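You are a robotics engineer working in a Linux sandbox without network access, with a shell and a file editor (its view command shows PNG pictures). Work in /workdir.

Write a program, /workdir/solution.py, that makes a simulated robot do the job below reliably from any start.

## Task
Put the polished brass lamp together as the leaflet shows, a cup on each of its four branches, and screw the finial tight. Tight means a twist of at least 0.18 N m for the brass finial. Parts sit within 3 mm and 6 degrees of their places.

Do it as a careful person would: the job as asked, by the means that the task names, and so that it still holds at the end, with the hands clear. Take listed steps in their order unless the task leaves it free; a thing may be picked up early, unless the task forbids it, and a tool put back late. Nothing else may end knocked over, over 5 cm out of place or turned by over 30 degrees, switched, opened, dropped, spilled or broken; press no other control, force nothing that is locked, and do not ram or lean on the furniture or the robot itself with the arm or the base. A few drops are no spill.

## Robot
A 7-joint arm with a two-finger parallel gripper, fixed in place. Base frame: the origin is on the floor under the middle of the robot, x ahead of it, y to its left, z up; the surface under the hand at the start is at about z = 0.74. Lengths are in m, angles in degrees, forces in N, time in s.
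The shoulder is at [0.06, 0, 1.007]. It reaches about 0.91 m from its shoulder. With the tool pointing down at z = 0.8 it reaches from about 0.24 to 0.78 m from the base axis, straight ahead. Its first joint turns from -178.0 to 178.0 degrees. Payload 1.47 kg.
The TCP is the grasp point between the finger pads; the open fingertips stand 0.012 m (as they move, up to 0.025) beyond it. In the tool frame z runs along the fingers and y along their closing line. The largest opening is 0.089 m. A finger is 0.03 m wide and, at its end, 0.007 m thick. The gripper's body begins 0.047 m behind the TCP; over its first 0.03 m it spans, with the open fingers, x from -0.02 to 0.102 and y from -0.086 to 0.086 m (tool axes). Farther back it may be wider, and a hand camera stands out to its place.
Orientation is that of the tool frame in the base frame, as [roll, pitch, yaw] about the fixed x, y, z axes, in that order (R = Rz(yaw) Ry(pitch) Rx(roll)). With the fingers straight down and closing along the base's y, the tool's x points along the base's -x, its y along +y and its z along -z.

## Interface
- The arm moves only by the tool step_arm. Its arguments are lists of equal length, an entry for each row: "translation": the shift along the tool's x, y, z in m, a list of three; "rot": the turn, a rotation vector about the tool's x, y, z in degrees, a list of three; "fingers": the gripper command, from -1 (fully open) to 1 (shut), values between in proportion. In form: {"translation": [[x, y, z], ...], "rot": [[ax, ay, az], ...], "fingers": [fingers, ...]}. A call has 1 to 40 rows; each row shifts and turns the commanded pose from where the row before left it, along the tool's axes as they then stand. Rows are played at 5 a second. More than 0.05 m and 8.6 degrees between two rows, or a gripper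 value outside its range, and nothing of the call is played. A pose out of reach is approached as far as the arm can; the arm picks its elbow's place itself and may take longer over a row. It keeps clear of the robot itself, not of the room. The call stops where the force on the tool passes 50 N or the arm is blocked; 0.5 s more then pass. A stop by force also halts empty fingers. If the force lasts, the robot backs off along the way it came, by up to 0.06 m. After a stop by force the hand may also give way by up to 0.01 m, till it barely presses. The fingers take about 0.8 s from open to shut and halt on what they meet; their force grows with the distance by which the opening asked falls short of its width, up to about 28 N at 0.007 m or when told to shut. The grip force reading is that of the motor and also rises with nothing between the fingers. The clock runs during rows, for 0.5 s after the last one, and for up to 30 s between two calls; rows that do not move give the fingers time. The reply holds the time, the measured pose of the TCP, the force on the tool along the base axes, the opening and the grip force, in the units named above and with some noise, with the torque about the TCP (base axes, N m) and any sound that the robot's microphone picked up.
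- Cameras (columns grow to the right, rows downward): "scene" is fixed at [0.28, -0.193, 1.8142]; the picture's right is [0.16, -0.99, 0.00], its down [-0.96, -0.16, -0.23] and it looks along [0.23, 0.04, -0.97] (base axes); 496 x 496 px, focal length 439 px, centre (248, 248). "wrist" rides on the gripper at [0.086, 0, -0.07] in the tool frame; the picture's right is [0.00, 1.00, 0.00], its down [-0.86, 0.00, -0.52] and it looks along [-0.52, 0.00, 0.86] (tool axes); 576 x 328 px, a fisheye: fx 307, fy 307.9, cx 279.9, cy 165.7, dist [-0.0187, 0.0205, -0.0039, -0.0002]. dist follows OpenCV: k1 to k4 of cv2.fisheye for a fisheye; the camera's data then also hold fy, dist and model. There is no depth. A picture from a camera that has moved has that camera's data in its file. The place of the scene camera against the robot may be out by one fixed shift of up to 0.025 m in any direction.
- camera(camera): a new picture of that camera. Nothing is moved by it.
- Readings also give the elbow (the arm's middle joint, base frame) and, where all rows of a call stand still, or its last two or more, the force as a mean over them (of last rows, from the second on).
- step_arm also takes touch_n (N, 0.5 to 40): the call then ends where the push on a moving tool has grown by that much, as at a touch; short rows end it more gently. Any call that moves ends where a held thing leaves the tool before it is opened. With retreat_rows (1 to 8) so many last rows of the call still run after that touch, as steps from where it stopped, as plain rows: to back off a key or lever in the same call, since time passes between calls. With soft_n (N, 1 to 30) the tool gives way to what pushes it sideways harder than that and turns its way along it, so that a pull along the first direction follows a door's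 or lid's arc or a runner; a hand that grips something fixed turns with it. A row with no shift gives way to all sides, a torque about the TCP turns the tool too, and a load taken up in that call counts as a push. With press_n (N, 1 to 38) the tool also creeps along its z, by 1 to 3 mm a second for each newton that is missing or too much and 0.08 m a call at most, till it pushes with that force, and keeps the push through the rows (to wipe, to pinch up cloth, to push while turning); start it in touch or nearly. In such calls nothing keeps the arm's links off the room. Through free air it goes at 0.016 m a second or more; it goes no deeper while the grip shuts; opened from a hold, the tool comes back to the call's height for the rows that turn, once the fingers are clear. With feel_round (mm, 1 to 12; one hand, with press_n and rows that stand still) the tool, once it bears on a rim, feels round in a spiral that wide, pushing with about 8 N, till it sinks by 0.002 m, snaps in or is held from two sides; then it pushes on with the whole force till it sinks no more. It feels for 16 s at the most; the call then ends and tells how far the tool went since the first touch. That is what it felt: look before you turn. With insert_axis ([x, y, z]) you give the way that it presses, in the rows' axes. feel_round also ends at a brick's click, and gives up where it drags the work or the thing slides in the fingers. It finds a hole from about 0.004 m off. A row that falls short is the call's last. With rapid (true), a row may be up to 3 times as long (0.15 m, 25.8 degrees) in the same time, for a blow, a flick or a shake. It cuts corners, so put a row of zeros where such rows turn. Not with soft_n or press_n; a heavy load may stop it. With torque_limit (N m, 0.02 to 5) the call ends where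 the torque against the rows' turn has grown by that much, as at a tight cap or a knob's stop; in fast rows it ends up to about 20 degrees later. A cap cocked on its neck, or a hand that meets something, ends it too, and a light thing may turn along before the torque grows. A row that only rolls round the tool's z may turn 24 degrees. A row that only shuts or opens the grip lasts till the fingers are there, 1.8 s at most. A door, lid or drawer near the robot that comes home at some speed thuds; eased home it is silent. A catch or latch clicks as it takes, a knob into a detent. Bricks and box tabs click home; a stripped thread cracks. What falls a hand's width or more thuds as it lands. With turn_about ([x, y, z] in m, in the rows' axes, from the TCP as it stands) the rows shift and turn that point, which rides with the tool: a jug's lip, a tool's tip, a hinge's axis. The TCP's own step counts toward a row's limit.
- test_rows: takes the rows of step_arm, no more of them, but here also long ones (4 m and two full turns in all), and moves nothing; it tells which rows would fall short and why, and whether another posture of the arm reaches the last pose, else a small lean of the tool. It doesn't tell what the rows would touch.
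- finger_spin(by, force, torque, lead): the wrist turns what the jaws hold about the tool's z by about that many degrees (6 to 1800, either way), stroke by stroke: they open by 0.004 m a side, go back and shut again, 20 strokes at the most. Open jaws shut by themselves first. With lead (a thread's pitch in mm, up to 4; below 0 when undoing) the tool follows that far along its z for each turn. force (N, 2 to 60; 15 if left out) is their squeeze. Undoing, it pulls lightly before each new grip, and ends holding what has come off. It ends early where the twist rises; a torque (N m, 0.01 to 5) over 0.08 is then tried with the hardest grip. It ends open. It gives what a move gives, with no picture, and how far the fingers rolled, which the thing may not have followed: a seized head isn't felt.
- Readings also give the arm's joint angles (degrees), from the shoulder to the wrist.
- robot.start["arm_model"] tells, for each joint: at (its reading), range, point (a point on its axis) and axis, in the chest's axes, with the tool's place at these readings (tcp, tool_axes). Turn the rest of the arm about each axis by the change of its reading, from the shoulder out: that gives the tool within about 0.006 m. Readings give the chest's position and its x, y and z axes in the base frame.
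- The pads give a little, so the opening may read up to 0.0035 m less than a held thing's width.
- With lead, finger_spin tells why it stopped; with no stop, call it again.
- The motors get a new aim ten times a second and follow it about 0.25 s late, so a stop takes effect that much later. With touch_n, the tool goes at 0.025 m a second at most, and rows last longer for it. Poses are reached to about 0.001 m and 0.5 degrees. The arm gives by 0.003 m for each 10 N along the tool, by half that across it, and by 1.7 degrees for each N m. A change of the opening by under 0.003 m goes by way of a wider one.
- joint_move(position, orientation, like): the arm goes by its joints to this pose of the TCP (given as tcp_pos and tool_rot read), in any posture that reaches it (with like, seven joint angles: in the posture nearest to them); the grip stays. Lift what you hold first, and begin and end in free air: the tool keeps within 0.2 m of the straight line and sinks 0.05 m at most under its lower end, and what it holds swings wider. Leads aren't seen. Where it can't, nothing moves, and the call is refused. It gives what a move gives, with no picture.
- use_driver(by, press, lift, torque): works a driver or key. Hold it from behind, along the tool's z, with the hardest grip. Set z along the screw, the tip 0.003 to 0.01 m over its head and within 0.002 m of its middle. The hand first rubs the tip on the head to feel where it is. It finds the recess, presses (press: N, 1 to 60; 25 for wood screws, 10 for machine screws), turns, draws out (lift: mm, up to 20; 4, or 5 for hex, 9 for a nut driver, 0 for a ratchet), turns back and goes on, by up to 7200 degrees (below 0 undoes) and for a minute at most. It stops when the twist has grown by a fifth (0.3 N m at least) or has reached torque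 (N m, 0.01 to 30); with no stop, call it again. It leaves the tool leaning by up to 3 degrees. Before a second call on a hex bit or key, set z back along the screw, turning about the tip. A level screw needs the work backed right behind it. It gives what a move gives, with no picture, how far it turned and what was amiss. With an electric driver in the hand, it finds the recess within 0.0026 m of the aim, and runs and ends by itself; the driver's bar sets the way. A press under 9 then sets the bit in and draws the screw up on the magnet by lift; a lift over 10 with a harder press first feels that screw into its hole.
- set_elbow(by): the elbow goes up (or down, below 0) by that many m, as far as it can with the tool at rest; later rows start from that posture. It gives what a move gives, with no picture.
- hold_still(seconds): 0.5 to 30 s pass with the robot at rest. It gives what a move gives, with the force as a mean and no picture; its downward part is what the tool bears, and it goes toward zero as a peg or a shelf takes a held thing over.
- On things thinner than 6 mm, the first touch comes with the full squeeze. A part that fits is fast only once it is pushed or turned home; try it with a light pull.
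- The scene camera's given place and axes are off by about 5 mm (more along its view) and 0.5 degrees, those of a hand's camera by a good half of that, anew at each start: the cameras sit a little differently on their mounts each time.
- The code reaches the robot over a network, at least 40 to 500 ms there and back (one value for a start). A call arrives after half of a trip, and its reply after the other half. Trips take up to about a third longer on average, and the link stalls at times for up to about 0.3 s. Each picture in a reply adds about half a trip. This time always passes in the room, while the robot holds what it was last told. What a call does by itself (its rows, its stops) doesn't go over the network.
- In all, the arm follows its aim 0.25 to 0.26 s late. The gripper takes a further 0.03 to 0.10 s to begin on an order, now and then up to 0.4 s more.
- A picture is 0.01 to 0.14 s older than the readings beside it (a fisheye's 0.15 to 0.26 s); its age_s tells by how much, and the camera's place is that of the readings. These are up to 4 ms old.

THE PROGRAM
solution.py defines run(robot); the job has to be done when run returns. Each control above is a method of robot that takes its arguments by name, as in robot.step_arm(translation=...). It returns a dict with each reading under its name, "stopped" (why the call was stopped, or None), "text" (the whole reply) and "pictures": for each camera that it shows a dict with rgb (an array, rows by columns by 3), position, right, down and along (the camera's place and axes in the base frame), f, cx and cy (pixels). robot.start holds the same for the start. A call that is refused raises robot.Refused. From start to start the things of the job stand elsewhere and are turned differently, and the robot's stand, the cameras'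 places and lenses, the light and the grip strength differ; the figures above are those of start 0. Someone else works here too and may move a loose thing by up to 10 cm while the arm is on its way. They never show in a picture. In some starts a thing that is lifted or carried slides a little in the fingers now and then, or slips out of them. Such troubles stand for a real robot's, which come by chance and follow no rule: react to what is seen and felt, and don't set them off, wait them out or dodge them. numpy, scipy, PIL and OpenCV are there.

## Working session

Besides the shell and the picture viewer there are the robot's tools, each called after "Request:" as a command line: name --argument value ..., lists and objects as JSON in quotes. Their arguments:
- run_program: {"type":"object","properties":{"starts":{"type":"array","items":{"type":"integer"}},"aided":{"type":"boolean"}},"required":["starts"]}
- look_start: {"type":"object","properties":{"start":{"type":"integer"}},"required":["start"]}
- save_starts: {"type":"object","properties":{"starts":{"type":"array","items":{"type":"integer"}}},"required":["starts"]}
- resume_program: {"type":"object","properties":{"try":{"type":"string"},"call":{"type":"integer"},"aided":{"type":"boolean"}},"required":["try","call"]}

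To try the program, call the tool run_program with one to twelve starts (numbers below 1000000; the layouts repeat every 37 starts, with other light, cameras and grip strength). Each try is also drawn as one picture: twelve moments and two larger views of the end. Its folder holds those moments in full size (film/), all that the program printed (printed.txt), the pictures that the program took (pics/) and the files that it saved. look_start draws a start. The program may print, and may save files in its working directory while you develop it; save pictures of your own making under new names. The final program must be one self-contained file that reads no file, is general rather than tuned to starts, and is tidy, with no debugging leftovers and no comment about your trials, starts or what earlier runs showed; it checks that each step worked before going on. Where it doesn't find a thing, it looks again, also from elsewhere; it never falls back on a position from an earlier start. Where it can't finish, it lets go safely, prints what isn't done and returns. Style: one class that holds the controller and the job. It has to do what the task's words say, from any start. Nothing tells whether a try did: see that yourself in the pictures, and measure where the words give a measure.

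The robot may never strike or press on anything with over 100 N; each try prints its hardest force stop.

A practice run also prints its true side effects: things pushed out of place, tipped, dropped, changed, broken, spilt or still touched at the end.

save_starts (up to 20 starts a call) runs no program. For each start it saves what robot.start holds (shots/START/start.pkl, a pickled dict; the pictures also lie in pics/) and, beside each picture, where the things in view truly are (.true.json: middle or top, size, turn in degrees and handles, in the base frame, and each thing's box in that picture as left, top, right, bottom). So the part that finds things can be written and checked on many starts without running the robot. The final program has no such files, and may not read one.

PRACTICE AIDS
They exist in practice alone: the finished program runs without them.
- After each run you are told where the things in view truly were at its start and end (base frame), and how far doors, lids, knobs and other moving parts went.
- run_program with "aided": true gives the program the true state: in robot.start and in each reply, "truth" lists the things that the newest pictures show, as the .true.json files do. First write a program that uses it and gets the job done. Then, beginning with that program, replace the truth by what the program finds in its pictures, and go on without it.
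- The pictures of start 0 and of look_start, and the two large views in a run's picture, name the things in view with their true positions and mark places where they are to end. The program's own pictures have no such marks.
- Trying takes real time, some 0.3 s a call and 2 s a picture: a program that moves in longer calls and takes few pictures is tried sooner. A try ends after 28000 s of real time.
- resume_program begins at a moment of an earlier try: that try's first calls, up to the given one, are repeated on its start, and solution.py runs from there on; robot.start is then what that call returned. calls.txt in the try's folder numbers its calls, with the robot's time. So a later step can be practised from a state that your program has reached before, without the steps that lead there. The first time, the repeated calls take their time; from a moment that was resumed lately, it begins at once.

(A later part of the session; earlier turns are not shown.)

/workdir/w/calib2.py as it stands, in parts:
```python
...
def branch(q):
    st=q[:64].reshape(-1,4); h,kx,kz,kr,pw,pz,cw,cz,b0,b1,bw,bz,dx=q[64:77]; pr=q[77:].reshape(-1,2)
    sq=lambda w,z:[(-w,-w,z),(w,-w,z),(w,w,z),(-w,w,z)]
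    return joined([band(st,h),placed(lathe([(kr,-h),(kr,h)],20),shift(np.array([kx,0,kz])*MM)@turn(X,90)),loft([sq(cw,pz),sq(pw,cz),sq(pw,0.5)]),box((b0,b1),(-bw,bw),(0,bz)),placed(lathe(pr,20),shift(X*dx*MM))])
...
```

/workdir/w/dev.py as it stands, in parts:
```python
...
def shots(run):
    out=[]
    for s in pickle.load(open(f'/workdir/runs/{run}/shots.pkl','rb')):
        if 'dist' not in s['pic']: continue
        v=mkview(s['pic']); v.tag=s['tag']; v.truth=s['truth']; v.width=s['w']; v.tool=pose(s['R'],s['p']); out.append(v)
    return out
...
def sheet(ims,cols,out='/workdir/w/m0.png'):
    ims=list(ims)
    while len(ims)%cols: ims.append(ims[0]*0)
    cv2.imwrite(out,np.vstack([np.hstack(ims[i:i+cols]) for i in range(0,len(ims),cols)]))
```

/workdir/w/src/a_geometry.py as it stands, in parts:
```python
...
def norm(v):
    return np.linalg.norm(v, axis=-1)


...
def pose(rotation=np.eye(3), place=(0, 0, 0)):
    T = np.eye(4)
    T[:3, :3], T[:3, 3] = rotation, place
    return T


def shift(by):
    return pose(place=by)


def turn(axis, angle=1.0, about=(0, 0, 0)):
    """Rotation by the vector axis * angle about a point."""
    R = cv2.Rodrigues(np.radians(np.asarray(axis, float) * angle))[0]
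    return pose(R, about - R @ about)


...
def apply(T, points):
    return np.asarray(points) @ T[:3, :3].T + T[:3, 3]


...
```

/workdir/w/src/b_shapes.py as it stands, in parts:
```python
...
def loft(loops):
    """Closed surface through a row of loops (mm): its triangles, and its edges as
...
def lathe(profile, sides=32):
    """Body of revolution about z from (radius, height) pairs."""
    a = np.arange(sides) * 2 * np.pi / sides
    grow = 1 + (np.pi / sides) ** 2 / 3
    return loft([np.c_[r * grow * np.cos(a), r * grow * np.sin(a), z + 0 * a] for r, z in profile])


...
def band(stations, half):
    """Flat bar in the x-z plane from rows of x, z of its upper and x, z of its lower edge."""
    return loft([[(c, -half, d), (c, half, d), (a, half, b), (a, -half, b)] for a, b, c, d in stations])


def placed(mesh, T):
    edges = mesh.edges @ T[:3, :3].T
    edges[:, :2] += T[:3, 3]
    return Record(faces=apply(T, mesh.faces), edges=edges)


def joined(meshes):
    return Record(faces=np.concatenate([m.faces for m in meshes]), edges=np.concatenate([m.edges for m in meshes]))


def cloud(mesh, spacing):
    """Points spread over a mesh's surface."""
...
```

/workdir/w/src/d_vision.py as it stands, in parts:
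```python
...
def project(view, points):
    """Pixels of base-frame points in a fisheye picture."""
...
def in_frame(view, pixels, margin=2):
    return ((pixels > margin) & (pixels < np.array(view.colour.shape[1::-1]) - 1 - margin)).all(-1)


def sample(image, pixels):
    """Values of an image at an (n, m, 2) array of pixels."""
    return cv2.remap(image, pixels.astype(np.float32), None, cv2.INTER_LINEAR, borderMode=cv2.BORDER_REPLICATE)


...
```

View /workdir/w/m0.png

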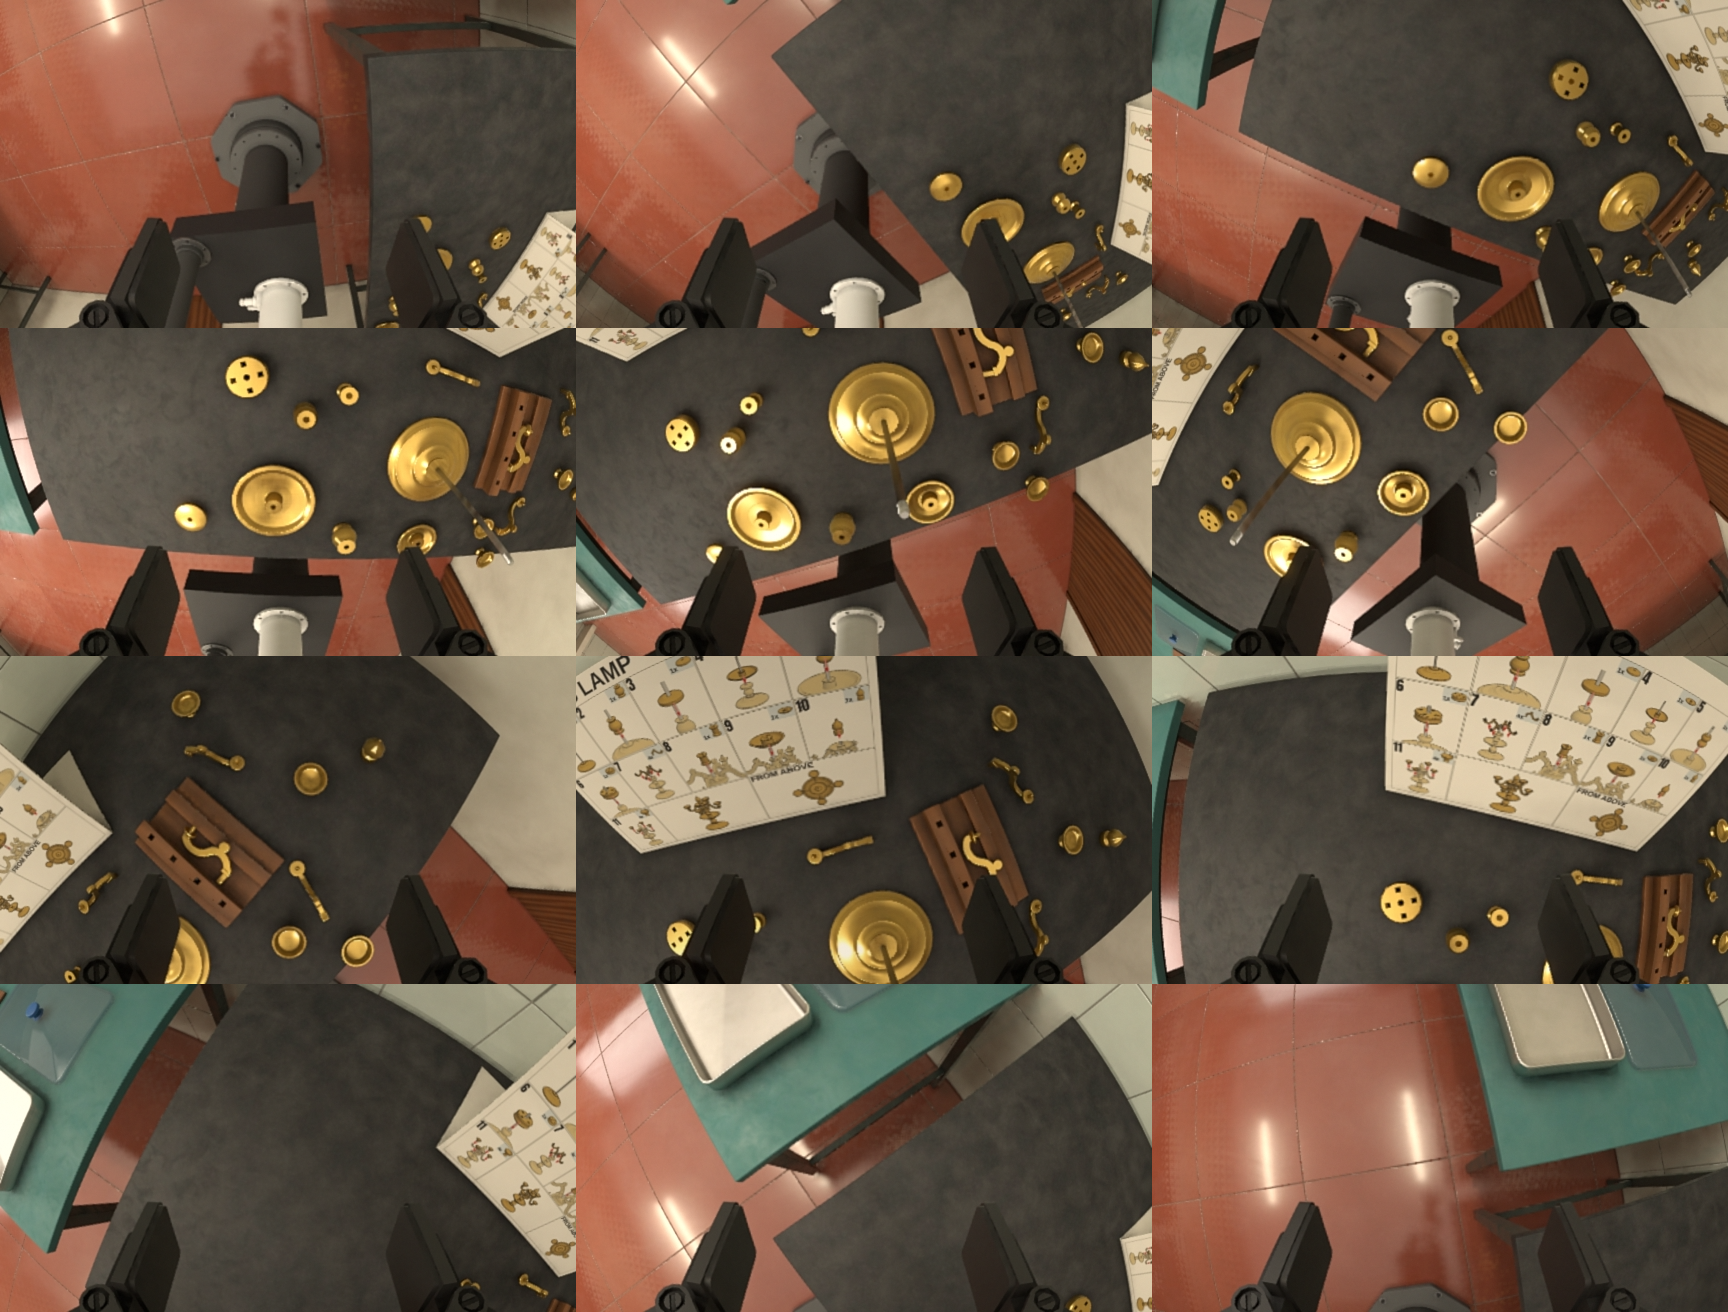

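```bash
cd /workdir; cat w/p2.py; python - <<'E'
import json,glob,collections
import numpy as np
for s in range(37):
    T=json.load(open(f'shots/{s}/pics/000_scene.true.json'))['things']
    o=[(t['centre'][2],t['tilt'],round(np.hypot(*t['centre'][:2]),2)) for t in T if t['name']=='lamp branch' and not (t['tilt']==4 and t['centre'][2]==0.763)]
    odd=[(t['name'],t['centre'][2],t['tilt']) for t in T if t['name']!='lamp branch' and t['tilt']!=0]
    near=[(t['name'][:6],round(np.hypot(*t['centre'][:2]),2)) for t in T if np.hypot(*t['centre'][:2])<0.27]
    print(s,[tuple(map(float,x)) for x in o],odd,[(a,float(b)) for a,b in near])
E
ls runs/011_start2 runs/011_start2/pics | head -20; cat runs/011_start2/pics/$(ls runs/011_start2/pics | grep json | tail -1)
```

```text
def live(x,name,k=0):
    l=[t for t in x.last['truth'] if t['name']==name]
    return l[k] if len(l)>k else None
def say(x,tag,name):
    r=x.last; t=live(x,name); f=live(x,'lamp foot')
    print('  ',tag,r['t'],x.p,'F',r['contact_force'],'T',r['wrist_torque'],'w',r['grip_width'],r['finger_force'],'|',t and (t['centre'],t['tilt']),f and (f['centre'],f['tilt']),r['stopped'],r.get('heard'))
def run(robot):
    MODE=int(robot.start['pictures']['wrist']['rgb'].sum())%2; print('MODE',MODE)
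    x=X(robot)
    r=robot.joint_move(position=[0.45,0,1.12],orientation=[180,0,0],like=[0,-10,0,105,0,85,0]); x.take(r); x.cp,x.cR=x.p.copy(),x.R.copy()
    things={t['name']:t for p in robot.start['pictures'] for t in robot.start['truth']}
    ax=np.array(things['lamp foot']['centre'][:2]); seat=0.774
    #      name, height, grip dia, grip height, fingertip height
    for name,h,d,g,ft in [('vase stem',.046,.044,.022,.011),('brass collar',.016,.056,.005,.001),('large oil dish',.026,.025,.018,.009),('beaded stem',.038,.035,.028,.017),('branch ring',.020,.056,.011,.002)]:
        print('=====',name)
        for attempt in range(3):
            c=np.array(things[name]['centre'][:2]); az=np.degrees(np.arctan2(c[1],c[0]-.06))
            R=down(180+az)
            x.go([*x.cp[:2],1.08],say=False); x.go([*c,1.08],R,say=False); x.width(d+0.02)
            x.go([*c,0.83],R,say=False); (name+' pre'); x.shot(); x.hold(0.5); things[name]=live(x,name) or things[name]
            if np.linalg.norm(things[name]['centre'][:2]-c)>0.003: continue
            z=0.74+ft+tip(d)
            x.go([*c,z+0.004],R,say=False,touch_n=8); things[name]=live(x,name) or things[name]
            if np.linalg.norm(things[name]['centre'][:2]-c)>0.003: continue
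            x.fine([*c,z],n=2); (name+' at'); break
        x.grip(1); say(x,'grip',name); zt=x.p[2]-0.74   # TCP above part bottom
        x.go([*c,1.0+zt+0.03],say=False); (name+' up'); say(x,'up',name)
        R=down(90); x.go([*ax,1.0+zt+0.03],R,say=False); x.fine([*ax,0.985+zt+0.005],n=2); say(x,'over',name); (name+' over')
        r=x.go([*ax,0.985+zt-0.008],v=0.004,say=False,touch_n=3); say(x,'touch',name)
        if r['stopped']:
            r=robot.step_arm(translation=[[0,0,0]]*3,rot=[[0,0,0]]*3,fingers=[1]*3,press_n=4,feel_round=3); x.take(r); x.cp=x.p.copy(); say(x,'feel',name)
        zlow=max(0.95,seat+zt)
        x.go([*x.cp[:2],zlow],say=False,touch_n=12); say(x,'low',name)
        if zlow>seat+zt+0.001:
            w=x.last['grip_width']
            if MODE: x.width(w-0.004); say(x,'light',name)
            G=x.cp+x.cR[:,2]*(zt-g); off=zt-g
            for a in (10,20,30,40,46,41):
                Rn=down(90,a); x.go(G-Rn[:,2]*off,Rn,w=4,say=False); say(x,'piv%d'%a,name)
            (name+' piv')
            x.grip(1)
            x.go(x.cp-[0,0,G[2]-(seat+g)-0.01],say=False,touch_n=12); say(x,'near',name)
            x.go(x.cp-[0,0,0.014],v=0.004,say=False,touch_n=4); say(x,'seat',name); (name+' seat')
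            x.width(d+0.016); say(x,'open',name)
            x.go(x.cp-x.cR[:,2]*0.05,say=False); (name+' left')
        else:
            x.go(x.cp-[0,0,0.004],v=0.002,say=False,touch_n=4); say(x,'seat',name)
            x.width(d+0.016); say(x,'open',name)
        x.go([*x.cp[:2],1.08],say=False); x.go(x.cp,down(180),say=False); say(x,'done',name)
        seat+=h
0 [(0.775, 13.0, 0.6)] [] []
1 [(0.749, 100.0, 0.6)] [] []
2 [(0.76, 76.0, 0.67)] [] []
3 [(0.748, 90.0, 0.42), (0.78, 0.0, 0.58)] [] []
4 [(0.773, 4.0, 0.76)] [] []
5 [] [] []
6 [(0.748, 90.0, 0.7)] [] []
7 [(0.773, 4.0, 0.64), (0.748, 90.0, 0.82)] [] []
8 [] [] []
9 [(0.776, 1.0, 0.57)] [] []
10 [(0.748, 90.0, 0.66), (0.748, 90.0, 0.82)] [] []
11 [(0.77, 5.0, 0.75), (0.779, 4.0, 0.62)] [] []
12 [(0.773, 4.0, 0.66)] [] []
13 [(0.778, 2.0, 0.5), (0.77, 19.0, 0.43)] [] []
14 [(0.757, 92.0, 0.72)] [] []
15 [] [] []
16 [] [] []
17 [(0.748, 90.0, 0.49), (0.78, 0.0, 0.57)] [] []
18 [(0.78, 0.0, 0.69), (0.78, 0.0, 0.71)] [] []
19 [] [] []
20 [(0.751, 105.0, 0.71)] [] []
21 [(0.773, 5.0, 0.58), (0.77, 5.0, 0.71)] [] []
22 [(0.779, 4.0, 0.59)] [] []
23 [(0.767, 12.0, 0.73)] [] []
24 [] [] []
25 [(0.78, 0.0, 0.61), (0.748, 90.0, 0.7)] [] []
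26 [(0.773, 4.0, 0.54), (0.769, 4.0, 0.53), (0.78, 0.0, 0.57), (0.767, 12.0, 0.64)] [] []
27 [(0.752, 100.0, 0.67), (0.753, 97.0, 0.72)] [] []
28 [(0.77, 5.0, 0.67)] [] []
29 [(0.776, 14.0, 0.66)] [] []
30 [(0.748, 90.0, 0.62), (0.779, 4.0, 0.68)] [] []
31 [(0.773, 4.0, 0.57)] [] []
32 [(0.778, 11.0, 0.59)] [] []
33 [(0.754, 90.0, 0.67)] [] []
34 [(0.767, 12.0, 0.43), (0.775, 7.0, 0.55)] [] []
35 [(0.773, 4.0, 0.57)] [] []
36 [] [] []
runs/011_start2:
calls.txt
film
film.png
pics
printed.txt
shots.pkl
solution.py

runs/011_start2/pics:
000_scene.json
000_scene.png
000_wrist.json
000_wrist.png
005_wrist.json
005_wrist.png
007_wrist.json
007_wrist.png
009_wrist.json
009_wrist.png
{"position": [0.166, 0.5957, 1.1786], "right": [0.9841, -0.1777, -0.0033], "down": [-0.1768, -0.9768, -0.1203], "along": [0.0183, 0.119, -0.9928], "f": 307.0, "cx": 279.9, "cy": 165.7, "fy": 307.9, "dist": [-0.0187, 0.0205, -0.0039, -0.0002], "model": "fisheye", "age_s": 0.185}
```

```bash
cd /workdir; grep -h -i "rack" runs/011_start2/*.txt | head; python - <<'E'
exec(open('w/dev.py').read())
def rect(v,c,z,half=0.15,res=0.0006):
    g=np.arange(-half,half,res)
    P=np.stack(np.broadcast_arrays(c[0]-g[:,None],c[1]-g[None,:],z),-1)
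    return np.clip(255*(sample(v.colour,project(v,P))[...,::-1]/255)**0.7,0,255).astype(np.uint8)
ims=[]
for run in ('011_start2','011_start13','011_start26'):
    V=shots(run)
    # wood centre
    g=np.stack(np.meshgrid(np.arange(.3,.9,.004),np.arange(-.6,.4,.004),[0.76],indexing='ij'),-1)[:,:,0]
    acc=0;n=0
    for v in V:
        px=project(v,g); c=sample(v.colour,px); ok=in_frame(v,px)&(px[...,1]<215)
        acc=acc+ok*(c[...,0]>1.35*c[...,1]); n=n+ok
    m=ndimage.uniform_filter((acc/np.maximum(n,1)>0.6)*1.0,25)*(np.hypot(g[...,0],g[...,1])>0.42)*(g[...,0]>0.42); c=g[np.unravel_index(m.argmax(),m.shape)]; print(run,c)
    V2=sorted([v for v in V if in_frame(v,project(v,c),40) and project(v,c)[1]<220],key=lambda v:norm(v.camera[:3,3]-c))
    ims+=[rect(v,c,0.772) for v in V2[:3]]
sheet(ims,3)
E
```

```text
011_start2 [ 0.58  -0.392  0.76 ]
011_start13 [ 0.524 -0.2    0.76 ]
011_start26 [0.504 0.052 0.76 ]
```

View /workdir/w/m0.png

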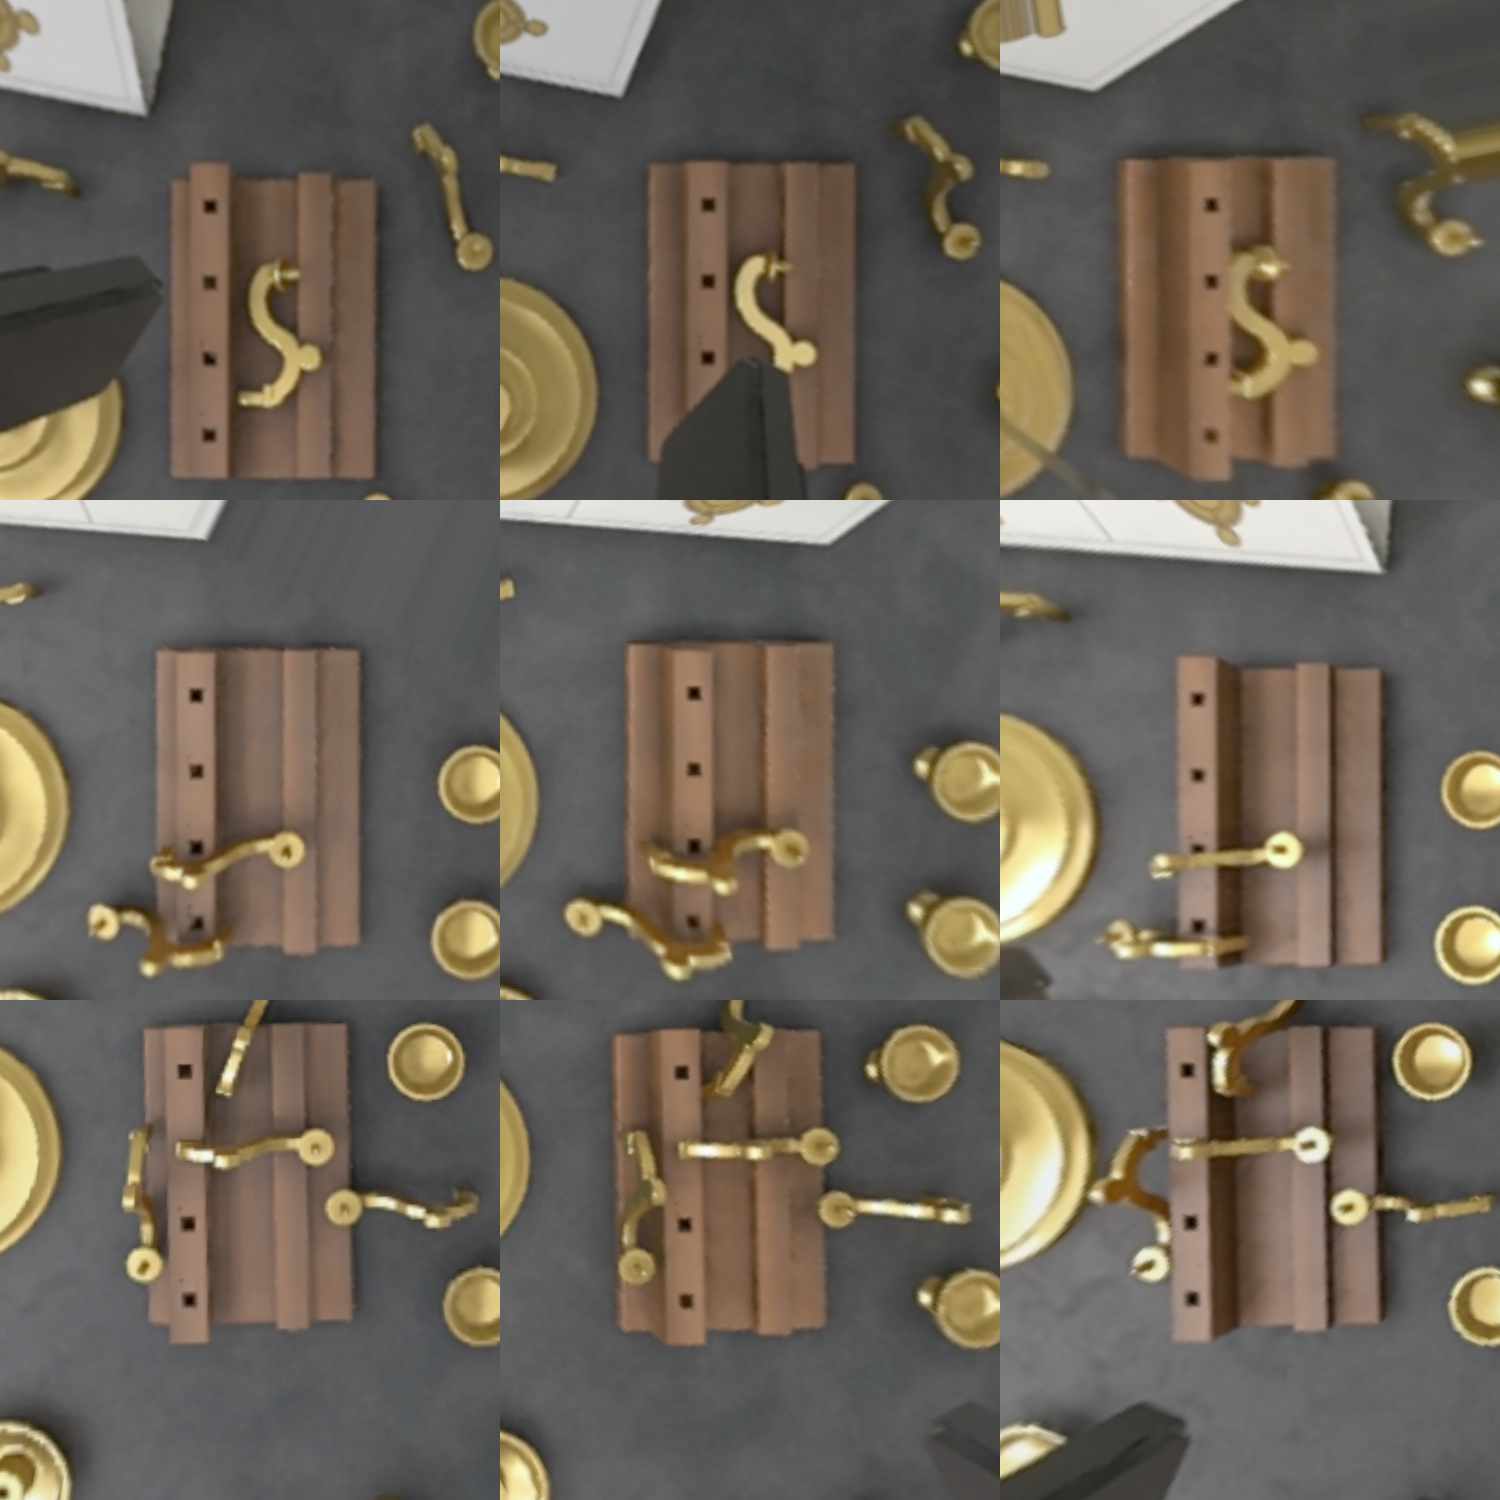

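```bash
cd /workdir; python - <<'E'
exec(open('w/dev.py').read())
import json
P=json.load(open('w/prof.json'))
for k,p in P.items():
    p=np.array(p); 
    r,z=p.T; r2,z2=np.roll(r,-1),np.roll(z,-1)
    # volume and centroid by slices
    t=np.linspace(0,1,41)[:,None]; rr=r+(r2-r)*t; zz=z+(z2-z)*t; dz=(z2-z)/41
    dz[-1]=0
    V=(np.pi*rr**2*dz).sum(); cz=(np.pi*rr**2*zz*dz).sum()/V
    q=np.r_[p,p*[-1,1]]; h=ConvexHull(q); out=[]
    for (i,j),eq in zip(h.simplices,h.equations):
        if eq[0]<-1e-6: continue
        a,b=q[i],q[j]; s=np.dot([0,cz]-a,b-a)/np.dot(b-a,b-a); L=norm(b-a)
        if -0.02<s<1.02: out.append((round(float(np.degrees(np.arccos(-eq[1]))),1),round(float(min(s,1-s)*L),1)))
    print(k,round(V*8.5e-6*9.81,2),'N cz',round(cz,1),sorted(out))
print(np.load('w/branch.npy')[64:].round(2))
E
cat runs/011_start2/printed.txt | head -5; python - <<'E'
import pickle
s=pickle.load(open('/workdir/shots/0/start.pkl','rb')); print(s.keys()); print(s['arm_model'])
E
```

```text
vase 3.34 N cz 21.9 [(0.0, 16.9), (79.1, 1.4), (101.6, 1.9), (180.0, 15.1)]
beaded 1.88 N cz 19.1 [(0.0, 11.8), (90.1, 8.6), (180.0, 12.1)]
finial 2.24 N cz 24.3 [(0.0, 13.6), (85.7, 9.6), (180.0, 1.8)]
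cup 0.96 N cz 16.7 [(0.0, 8.9), (65.6, 9.0), (180.0, 23.1)]
collar 2.63 N cz 7.8 [(0.0, 19.9), (87.9, 2.5), (180.0, 15.7)]
ring 3.92 N cz 10.2 [(0.0, 23.1), (90.0, 5.4), (180.0, 27.0)]
small dish 2.03 N cz 8.0 [(0.0, 19.7), (180.0, 12.6)]
large dish 5.75 N cz 7.7 [(0.0, 31.0), (180.0, 12.6)]
slim 0.67 N cz 14.7 [(0.0, 11.8), (90.1, 11.0), (180.0, 12.1)]
foot 26.94 N cz 13.5 [(0.0, 74.3), (106.7, 28.2), (180.0, 3.3)]
[  3.24  26.87  27.     7.15   3.48 -18.08   2.39 -16.38  -4.73   8.1    4.65   5.44  77.92   5.74  -0.04   9.95   4.93  10.49   5.88   2.92   6.12   2.9   13.54   1.23
  16.95]
51.20196509361267 31.7 [44.5, -5.7, 34.8, 121.6, 6.9, 25.1, -4.7]
dict_keys(['stopped', 'text', 't', 'tcp_pos', 'tool_rot', 'contact_force', 'wrist_torque', 'grip_width', 'finger_force', 'joint angles', 'elbow', 'chest position', 'chest axes', 'pictures', 'arm_model'])
{'at': [-60.89, -9.78, 0.17, 110.27, 0.03, 79.5, 119.25], 'range': [[-175.0, 175.0], [-116.0, 118.0], [-175.0, 175.0], [-3.0, 181.0], [-175.0, 175.0], [-95.0, 178.0], [-175.0, 175.0]], 'point': [[0.06, 0.0, 0.0], [0.06, 0.0, 0.0], [0.0358, 0.0435, 0.2887], [0.0611, -0.0016, 0.2977], [0.2327, -0.3077, 0.3115], [0.2327, -0.3077, 0.3115], [0.2698, -0.374, 0.2145]], 'axis': [[0.0, 0.0, 1.0], [0.8737, 0.4865, 0.0], [-0.0826, 0.1484, 0.9855], [0.8723, 0.489, -0.0005], [0.4807, -0.8578, -0.1821], [0.8723, 0.4889, -0.0001], [0.0, -0.0001, -1.0]], 'slides': [False, False, False, False, False, False, False], 'tcp': [0.2698, -0.374, 0.0647], 'tool_axes': [[-1.0, -0.0004, 0.0], [-0.0004, 1.0, -0.0001], [0.0, -0.0001, -1.0]]}
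```

```bash
cd /workdir; cat > w/src/c_parts.py <<'E'
# ---------------------------------------------------------------- the things of the job

def thing(mesh, rests, **facts):
    """A kind of thing. Each rest is a pose in which it lies still on a level plane through the origin."""
    points = cloud(mesh, 1.5 * MM)
    middle = (points.min(0) + points.max(0)) / 2
    rests = [R @ shift(-middle) for R in rests]
    rests = [shift(-Z * apply(R, points)[:, 2].min()) @ R for R in rests]
    return Record(mesh=mesh, points=points, shell=cloud(mesh, 4 * MM), middle=middle, rests=rests,
                  radius=norm(points - middle).max(), **facts)


def turned_part(profile, grip, lying=(), bore=4.7, sides=32, marks=()):
    """A round part. Its grip is the width, the height of the contact and how far the fingertips pass it (mm)."""
    (_, bottom), (_, top) = profile[0], max(profile, key=lambda p: p[1])
    hole = [(bore, top), (bore, top - 8)] if profile[-1][0] > bore and profile[-1][1] == top else []
    mesh = joined([lathe([(bore, 8), (bore, bottom), *profile, *hole], sides), *marks])
    width, contact, depth = np.array(grip) * MM
    return thing(mesh, [turn(Y, a) for a in (0, *lying, 180)], height=top * MM, spins=not marks,
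                 grips=[Record(width=width, contact=contact * Z, depth=depth, closing=Y)])


def branch_part():
    """A branch: the origin is where its peg leaves the shoulder, and x points to the cup's pin."""
    arm = band([(-3, 5.1, 7.6, 5.1), (-2.4, 9.1, 8.9, 5.8), (5.7, 16, 13.3, 9.4), (13, 20.5, 17.3, 11.5),
                (21.9, 22.3, 21.9, 12.3), (30.9, 20.8, 26.9, 11.7), (38.4, 15.7, 31.3, 8.8), (43.1, 8.4, 34.6, 3.5),
                (46.4, 2.5, 39.1, -3.9), (52.1, -2.1, 46.9, -10.5), (58.2, -4.4, 56.2, -14.1),
                (64.5, -4.8, 65.8, -14.6), (70, -3.6, 74.5, -12.5), (72.6, -1.8, 80.6, -8.7),
                (73, -0.7, 82.8, -4.5), (73.1, 0.7, 82.8, 0.7)], 3.24)
    knob = placed(lathe([(7.15, -3.24), (7.15, 3.24)], 20), shift(np.array([26.9, 0, 27]) * MM) @ turn(X, 90))
    peg = loft([[(-w, -w, z), (w, -w, z), (w, w, z), (-w, w, z)] for w, z in [(2.4, -18.1), (3.5, -16.4), (3.5, 0.5)]])
    plate = lathe([(5.7, 0), (10, 4.9), (10.5, 5.9), (2.9, 6.1), (2.9, 13.5), (1.2, 17)], 20)
    mesh = joined([arm, knob, peg, box((-4.7, 8.1), (-4.65, 4.65), (0, 5.4)), placed(plate, shift(CUP_SEAT * [1, 0, 0]))])
    rests = [turn(Y, 4.2), turn(Y, -3.5) @ turn(X, 90.7), turn(Y, -3.5) @ turn(X, -90.7)]
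    return thing(mesh, rests, spins=False,
                 grips=[Record(width=6.5 * MM, contact=np.array([25, 0, 19]) * MM, depth=11 * MM, closing=Y),
                        Record(width=21 * MM, contact=CUP_SEAT - Z * 0.5 * MM, depth=5 * MM, closing=X)])


TABLE = 0.74
FOOT_TOP, ROD_TOP = 34 * MM, 245 * MM
SOCKET, PEG = 18.5 * MM, 18.1 * MM
CUP_SEAT = np.array([77.9, 0, 6]) * MM
KINDS = {
    'foot': thing(lathe([(74.3, 0), (74.8, 6.6), (71.4, 9.3), (65.2, 12.5), (44.3, 18.5), (37.3, 24.3), (21.5, 29.2),
                         (19, 34.2), (3.8, 34), (3.8, 243), (3, 245)], 64), [pose()], spins=True),
    'vase stem': turned_part([(16.9, 0), (17.2, 4), (11.6, 7.4), (20.2, 16.6), (21.2, 21.7), (19.9, 27.9), (11, 40.5),
                              (15.1, 46)], (42.5, 21.7, 14), lying=(78, 103)),
    'collar': turned_part([(19.9, 0), (27.7, 4.3), (28, 11.9), (15.7, 16)], (56, 8, 7), lying=(88,)),
    'large dish': turned_part([(31, 0), (55.1, 6.6), (66.3, 15.2), (60.5, 16.5), (58, 12), (54, 9), (45, 7), (13.4, 4.9),
                               (11.7, 22.9), (12.6, 26)], (26, 18, 9.5), sides=64),
    'beaded stem': turned_part([(11.9, 0), (16.2, 7.9), (15.9, 11), (10.2, 19.3), (16.2, 27.8), (15.9, 31.3), (12.1, 38)],
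                               (32.5, 29, 12), lying=(90,)),
    'branch ring': turned_part([(23.1, 0), (28.8, 2.9), (27.1, 10.4), (28.8, 15.6), (27, 20)], (57, 10, 8.5), lying=(90,),
                               marks=[placed(box((14.8, 22.2), (-3.7, 3.7), (19, 20.05)), turn(Z, a)) for a in range(0, 360, 90)]),
    'branch': branch_part(),
    'slim stem': turned_part([(11.8, 0), (12.1, 3.8), (8.9, 6.3), (8.7, 23.6), (11.3, 26.9), (12.1, 30)],
                             (24, 28.5, 10), lying=(90,)),
    'small dish': turned_part([(19.7, 0), (32.3, 6.1), (39, 12.7), (40, 15.7), (36.2, 15.7), (34, 10), (30, 6.5), (13.3, 5),
                               (11.7, 17.3), (12.6, 20)], (25.5, 15, 7), sides=48),
    'finial': turned_part([(13.6, 0), (14, 15.3), (8.4, 19.2), (15.4, 26.7), (16.1, 32.8), (13.6, 39.8), (4.2, 52), (1.8, 60)],
                          (32, 31, 14), lying=(86,), bore=4),
    'cup': turned_part([(8.9, 0), (11.1, 1.7), (7.1, 8), (7.7, 12.3), (18, 17.7), (20.2, 21.6), (22.6, 28.2), (23.1, 29),
                        (20.4, 29), (16, 21), (8, 19)], (46, 28.5, 15), lying=(65.6,), bore=3.5),
}
STEPS = ['vase stem', 'collar', 'large dish', 'beaded stem', 'branch ring', *['branch'] * 4,
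         'slim stem', 'small dish', 'finial', *['cup'] * 4]


E
cat > /tmp/t.py <<'E'
import time; t0=time.time()
exec(open('/workdir/w/dev.py').read()); exec(open('/workdir/w/src/c_parts.py').read())
print(time.time()-t0)
for k,v in KINDS.items(): print(k,len(v.mesh.faces),len(v.points),len(v.shell),v.middle,[round(r[2,3]*1e3,1) for r in v.rests])
def rect(v,c,z,half=0.35,res=0.0014):
    g=np.arange(-half,half,res)
    P=np.stack(np.broadcast_arrays(c[0]-g[:,None],c[1]-g[None,:],z),-1)
    px=project(v,P)
    return (np.clip(255*(sample(v.colour,px)[...,::-1]/255)**0.7,0,255)*in_frame(v,px)[...,None]).astype(np.uint8)
V=shots('011_start2')
sheet([rect(V[i],(0.8,-0.1),z) for z in (0.74,1.0) for i in (6,7,8)],3)
for run in ('011_start2','011_start13','011_start26','011_start10'):
    V=shots(run); print(run,[v.wb.round(2).tolist() for v in V[3:9]])
E
python /tmp/t.py
```

```text
2.5124549865722656
foot 1536 22269 3200 [0.     0.     0.1225] [np.float64(0.0)]
vase stem 832 4179 566 [0.    0.    0.023] [np.float64(0.0), np.float64(16.6), np.float64(25.7), np.float64(46.0)]
collar 576 3461 472 [0.    0.    0.008] [np.float64(0.0), np.float64(27.7), np.float64(16.0)]
large dish 1920 16219 2094 [0.    0.    0.013] [np.float64(0.0), np.float64(26.0)]
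beaded stem 768 2747 401 [0.    0.    0.019] [np.float64(0.0), np.float64(16.3), np.float64(38.0)]
branch ring 736 4196 593 [0.   0.   0.01] [np.float64(0.0), np.float64(28.9), np.float64(20.1)]
branch 592 2614 386 [0.0419 0.     0.0081] [np.float64(19.4), np.float64(5.9), np.float64(5.9)]
slim stem 704 1743 255 [0.    0.    0.015] [np.float64(0.0), np.float64(12.1), np.float64(30.0)]
small dish 1440 7011 920 [0.   0.   0.01] [np.float64(0.0), np.float64(20.0)]
finial 704 2996 412 [0.   0.   0.03] [np.float64(0.0), np.float64(13.8), np.float64(60.0)]
cup 896 3038 409 [-0.0002 -0.      0.0145] [np.float64(0.0), np.float64(9.5), np.float64(29.0)]
011_start2 [[1.100000023841858, 1.0199999809265137, 0.8799999952316284], [1.1100000143051147, 1.0199999809265137, 0.8700000047683716], [1.1100000143051147, 1.0199999809265137, 0.8799999952316284], [1.1100000143051147, 1.0199999809265137, 0.8600000143051147], [1.1200000047683716, 1.0299999713897705, 0.8600000143051147], [1.100000023841858, 1.0199999809265137, 0.8799999952316284]]
011_start13 [[1.0499999523162842, 0.9900000095367432, 0.9599999785423279], [1.0499999523162842, 0.9900000095367432, 0.9599999785423279], [1.0499999523162842, 1.0, 0.9599999785423279], [1.0499999523162842, 1.0, 0.949999988079071], [1.0399999618530273, 1.0, 0.9599999785423279], [1.0499999523162842, 1.0, 0.9599999785423279]]
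011_start26 [[0.9599999785423279, 1.0199999809265137, 1.0299999713897705], [0.949999988079071, 1.0199999809265137, 1.0299999713897705], [0.949999988079071, 1.0199999809265137, 1.0299999713897705], [0.9399999976158142, 1.0199999809265137, 1.0499999523162842], [0.9399999976158142, 1.0199999809265137, 1.0399999618530273], [0.949999988079071, 1.0199999809265137, 1.0299999713897705]]
011_start10 [[1.0299999713897705, 0.9900000095367432, 0.9800000190734863], [1.0199999809265137, 0.9900000095367432, 0.9900000095367432], [1.0199999809265137, 0.9900000095367432, 0.9900000095367432], [1.0099999904632568, 0.9900000095367432, 1.0], [1.0099999904632568, 1.0, 0.9900000095367432], [1.0099999904632568, 1.0, 0.9900000095367432]]
```

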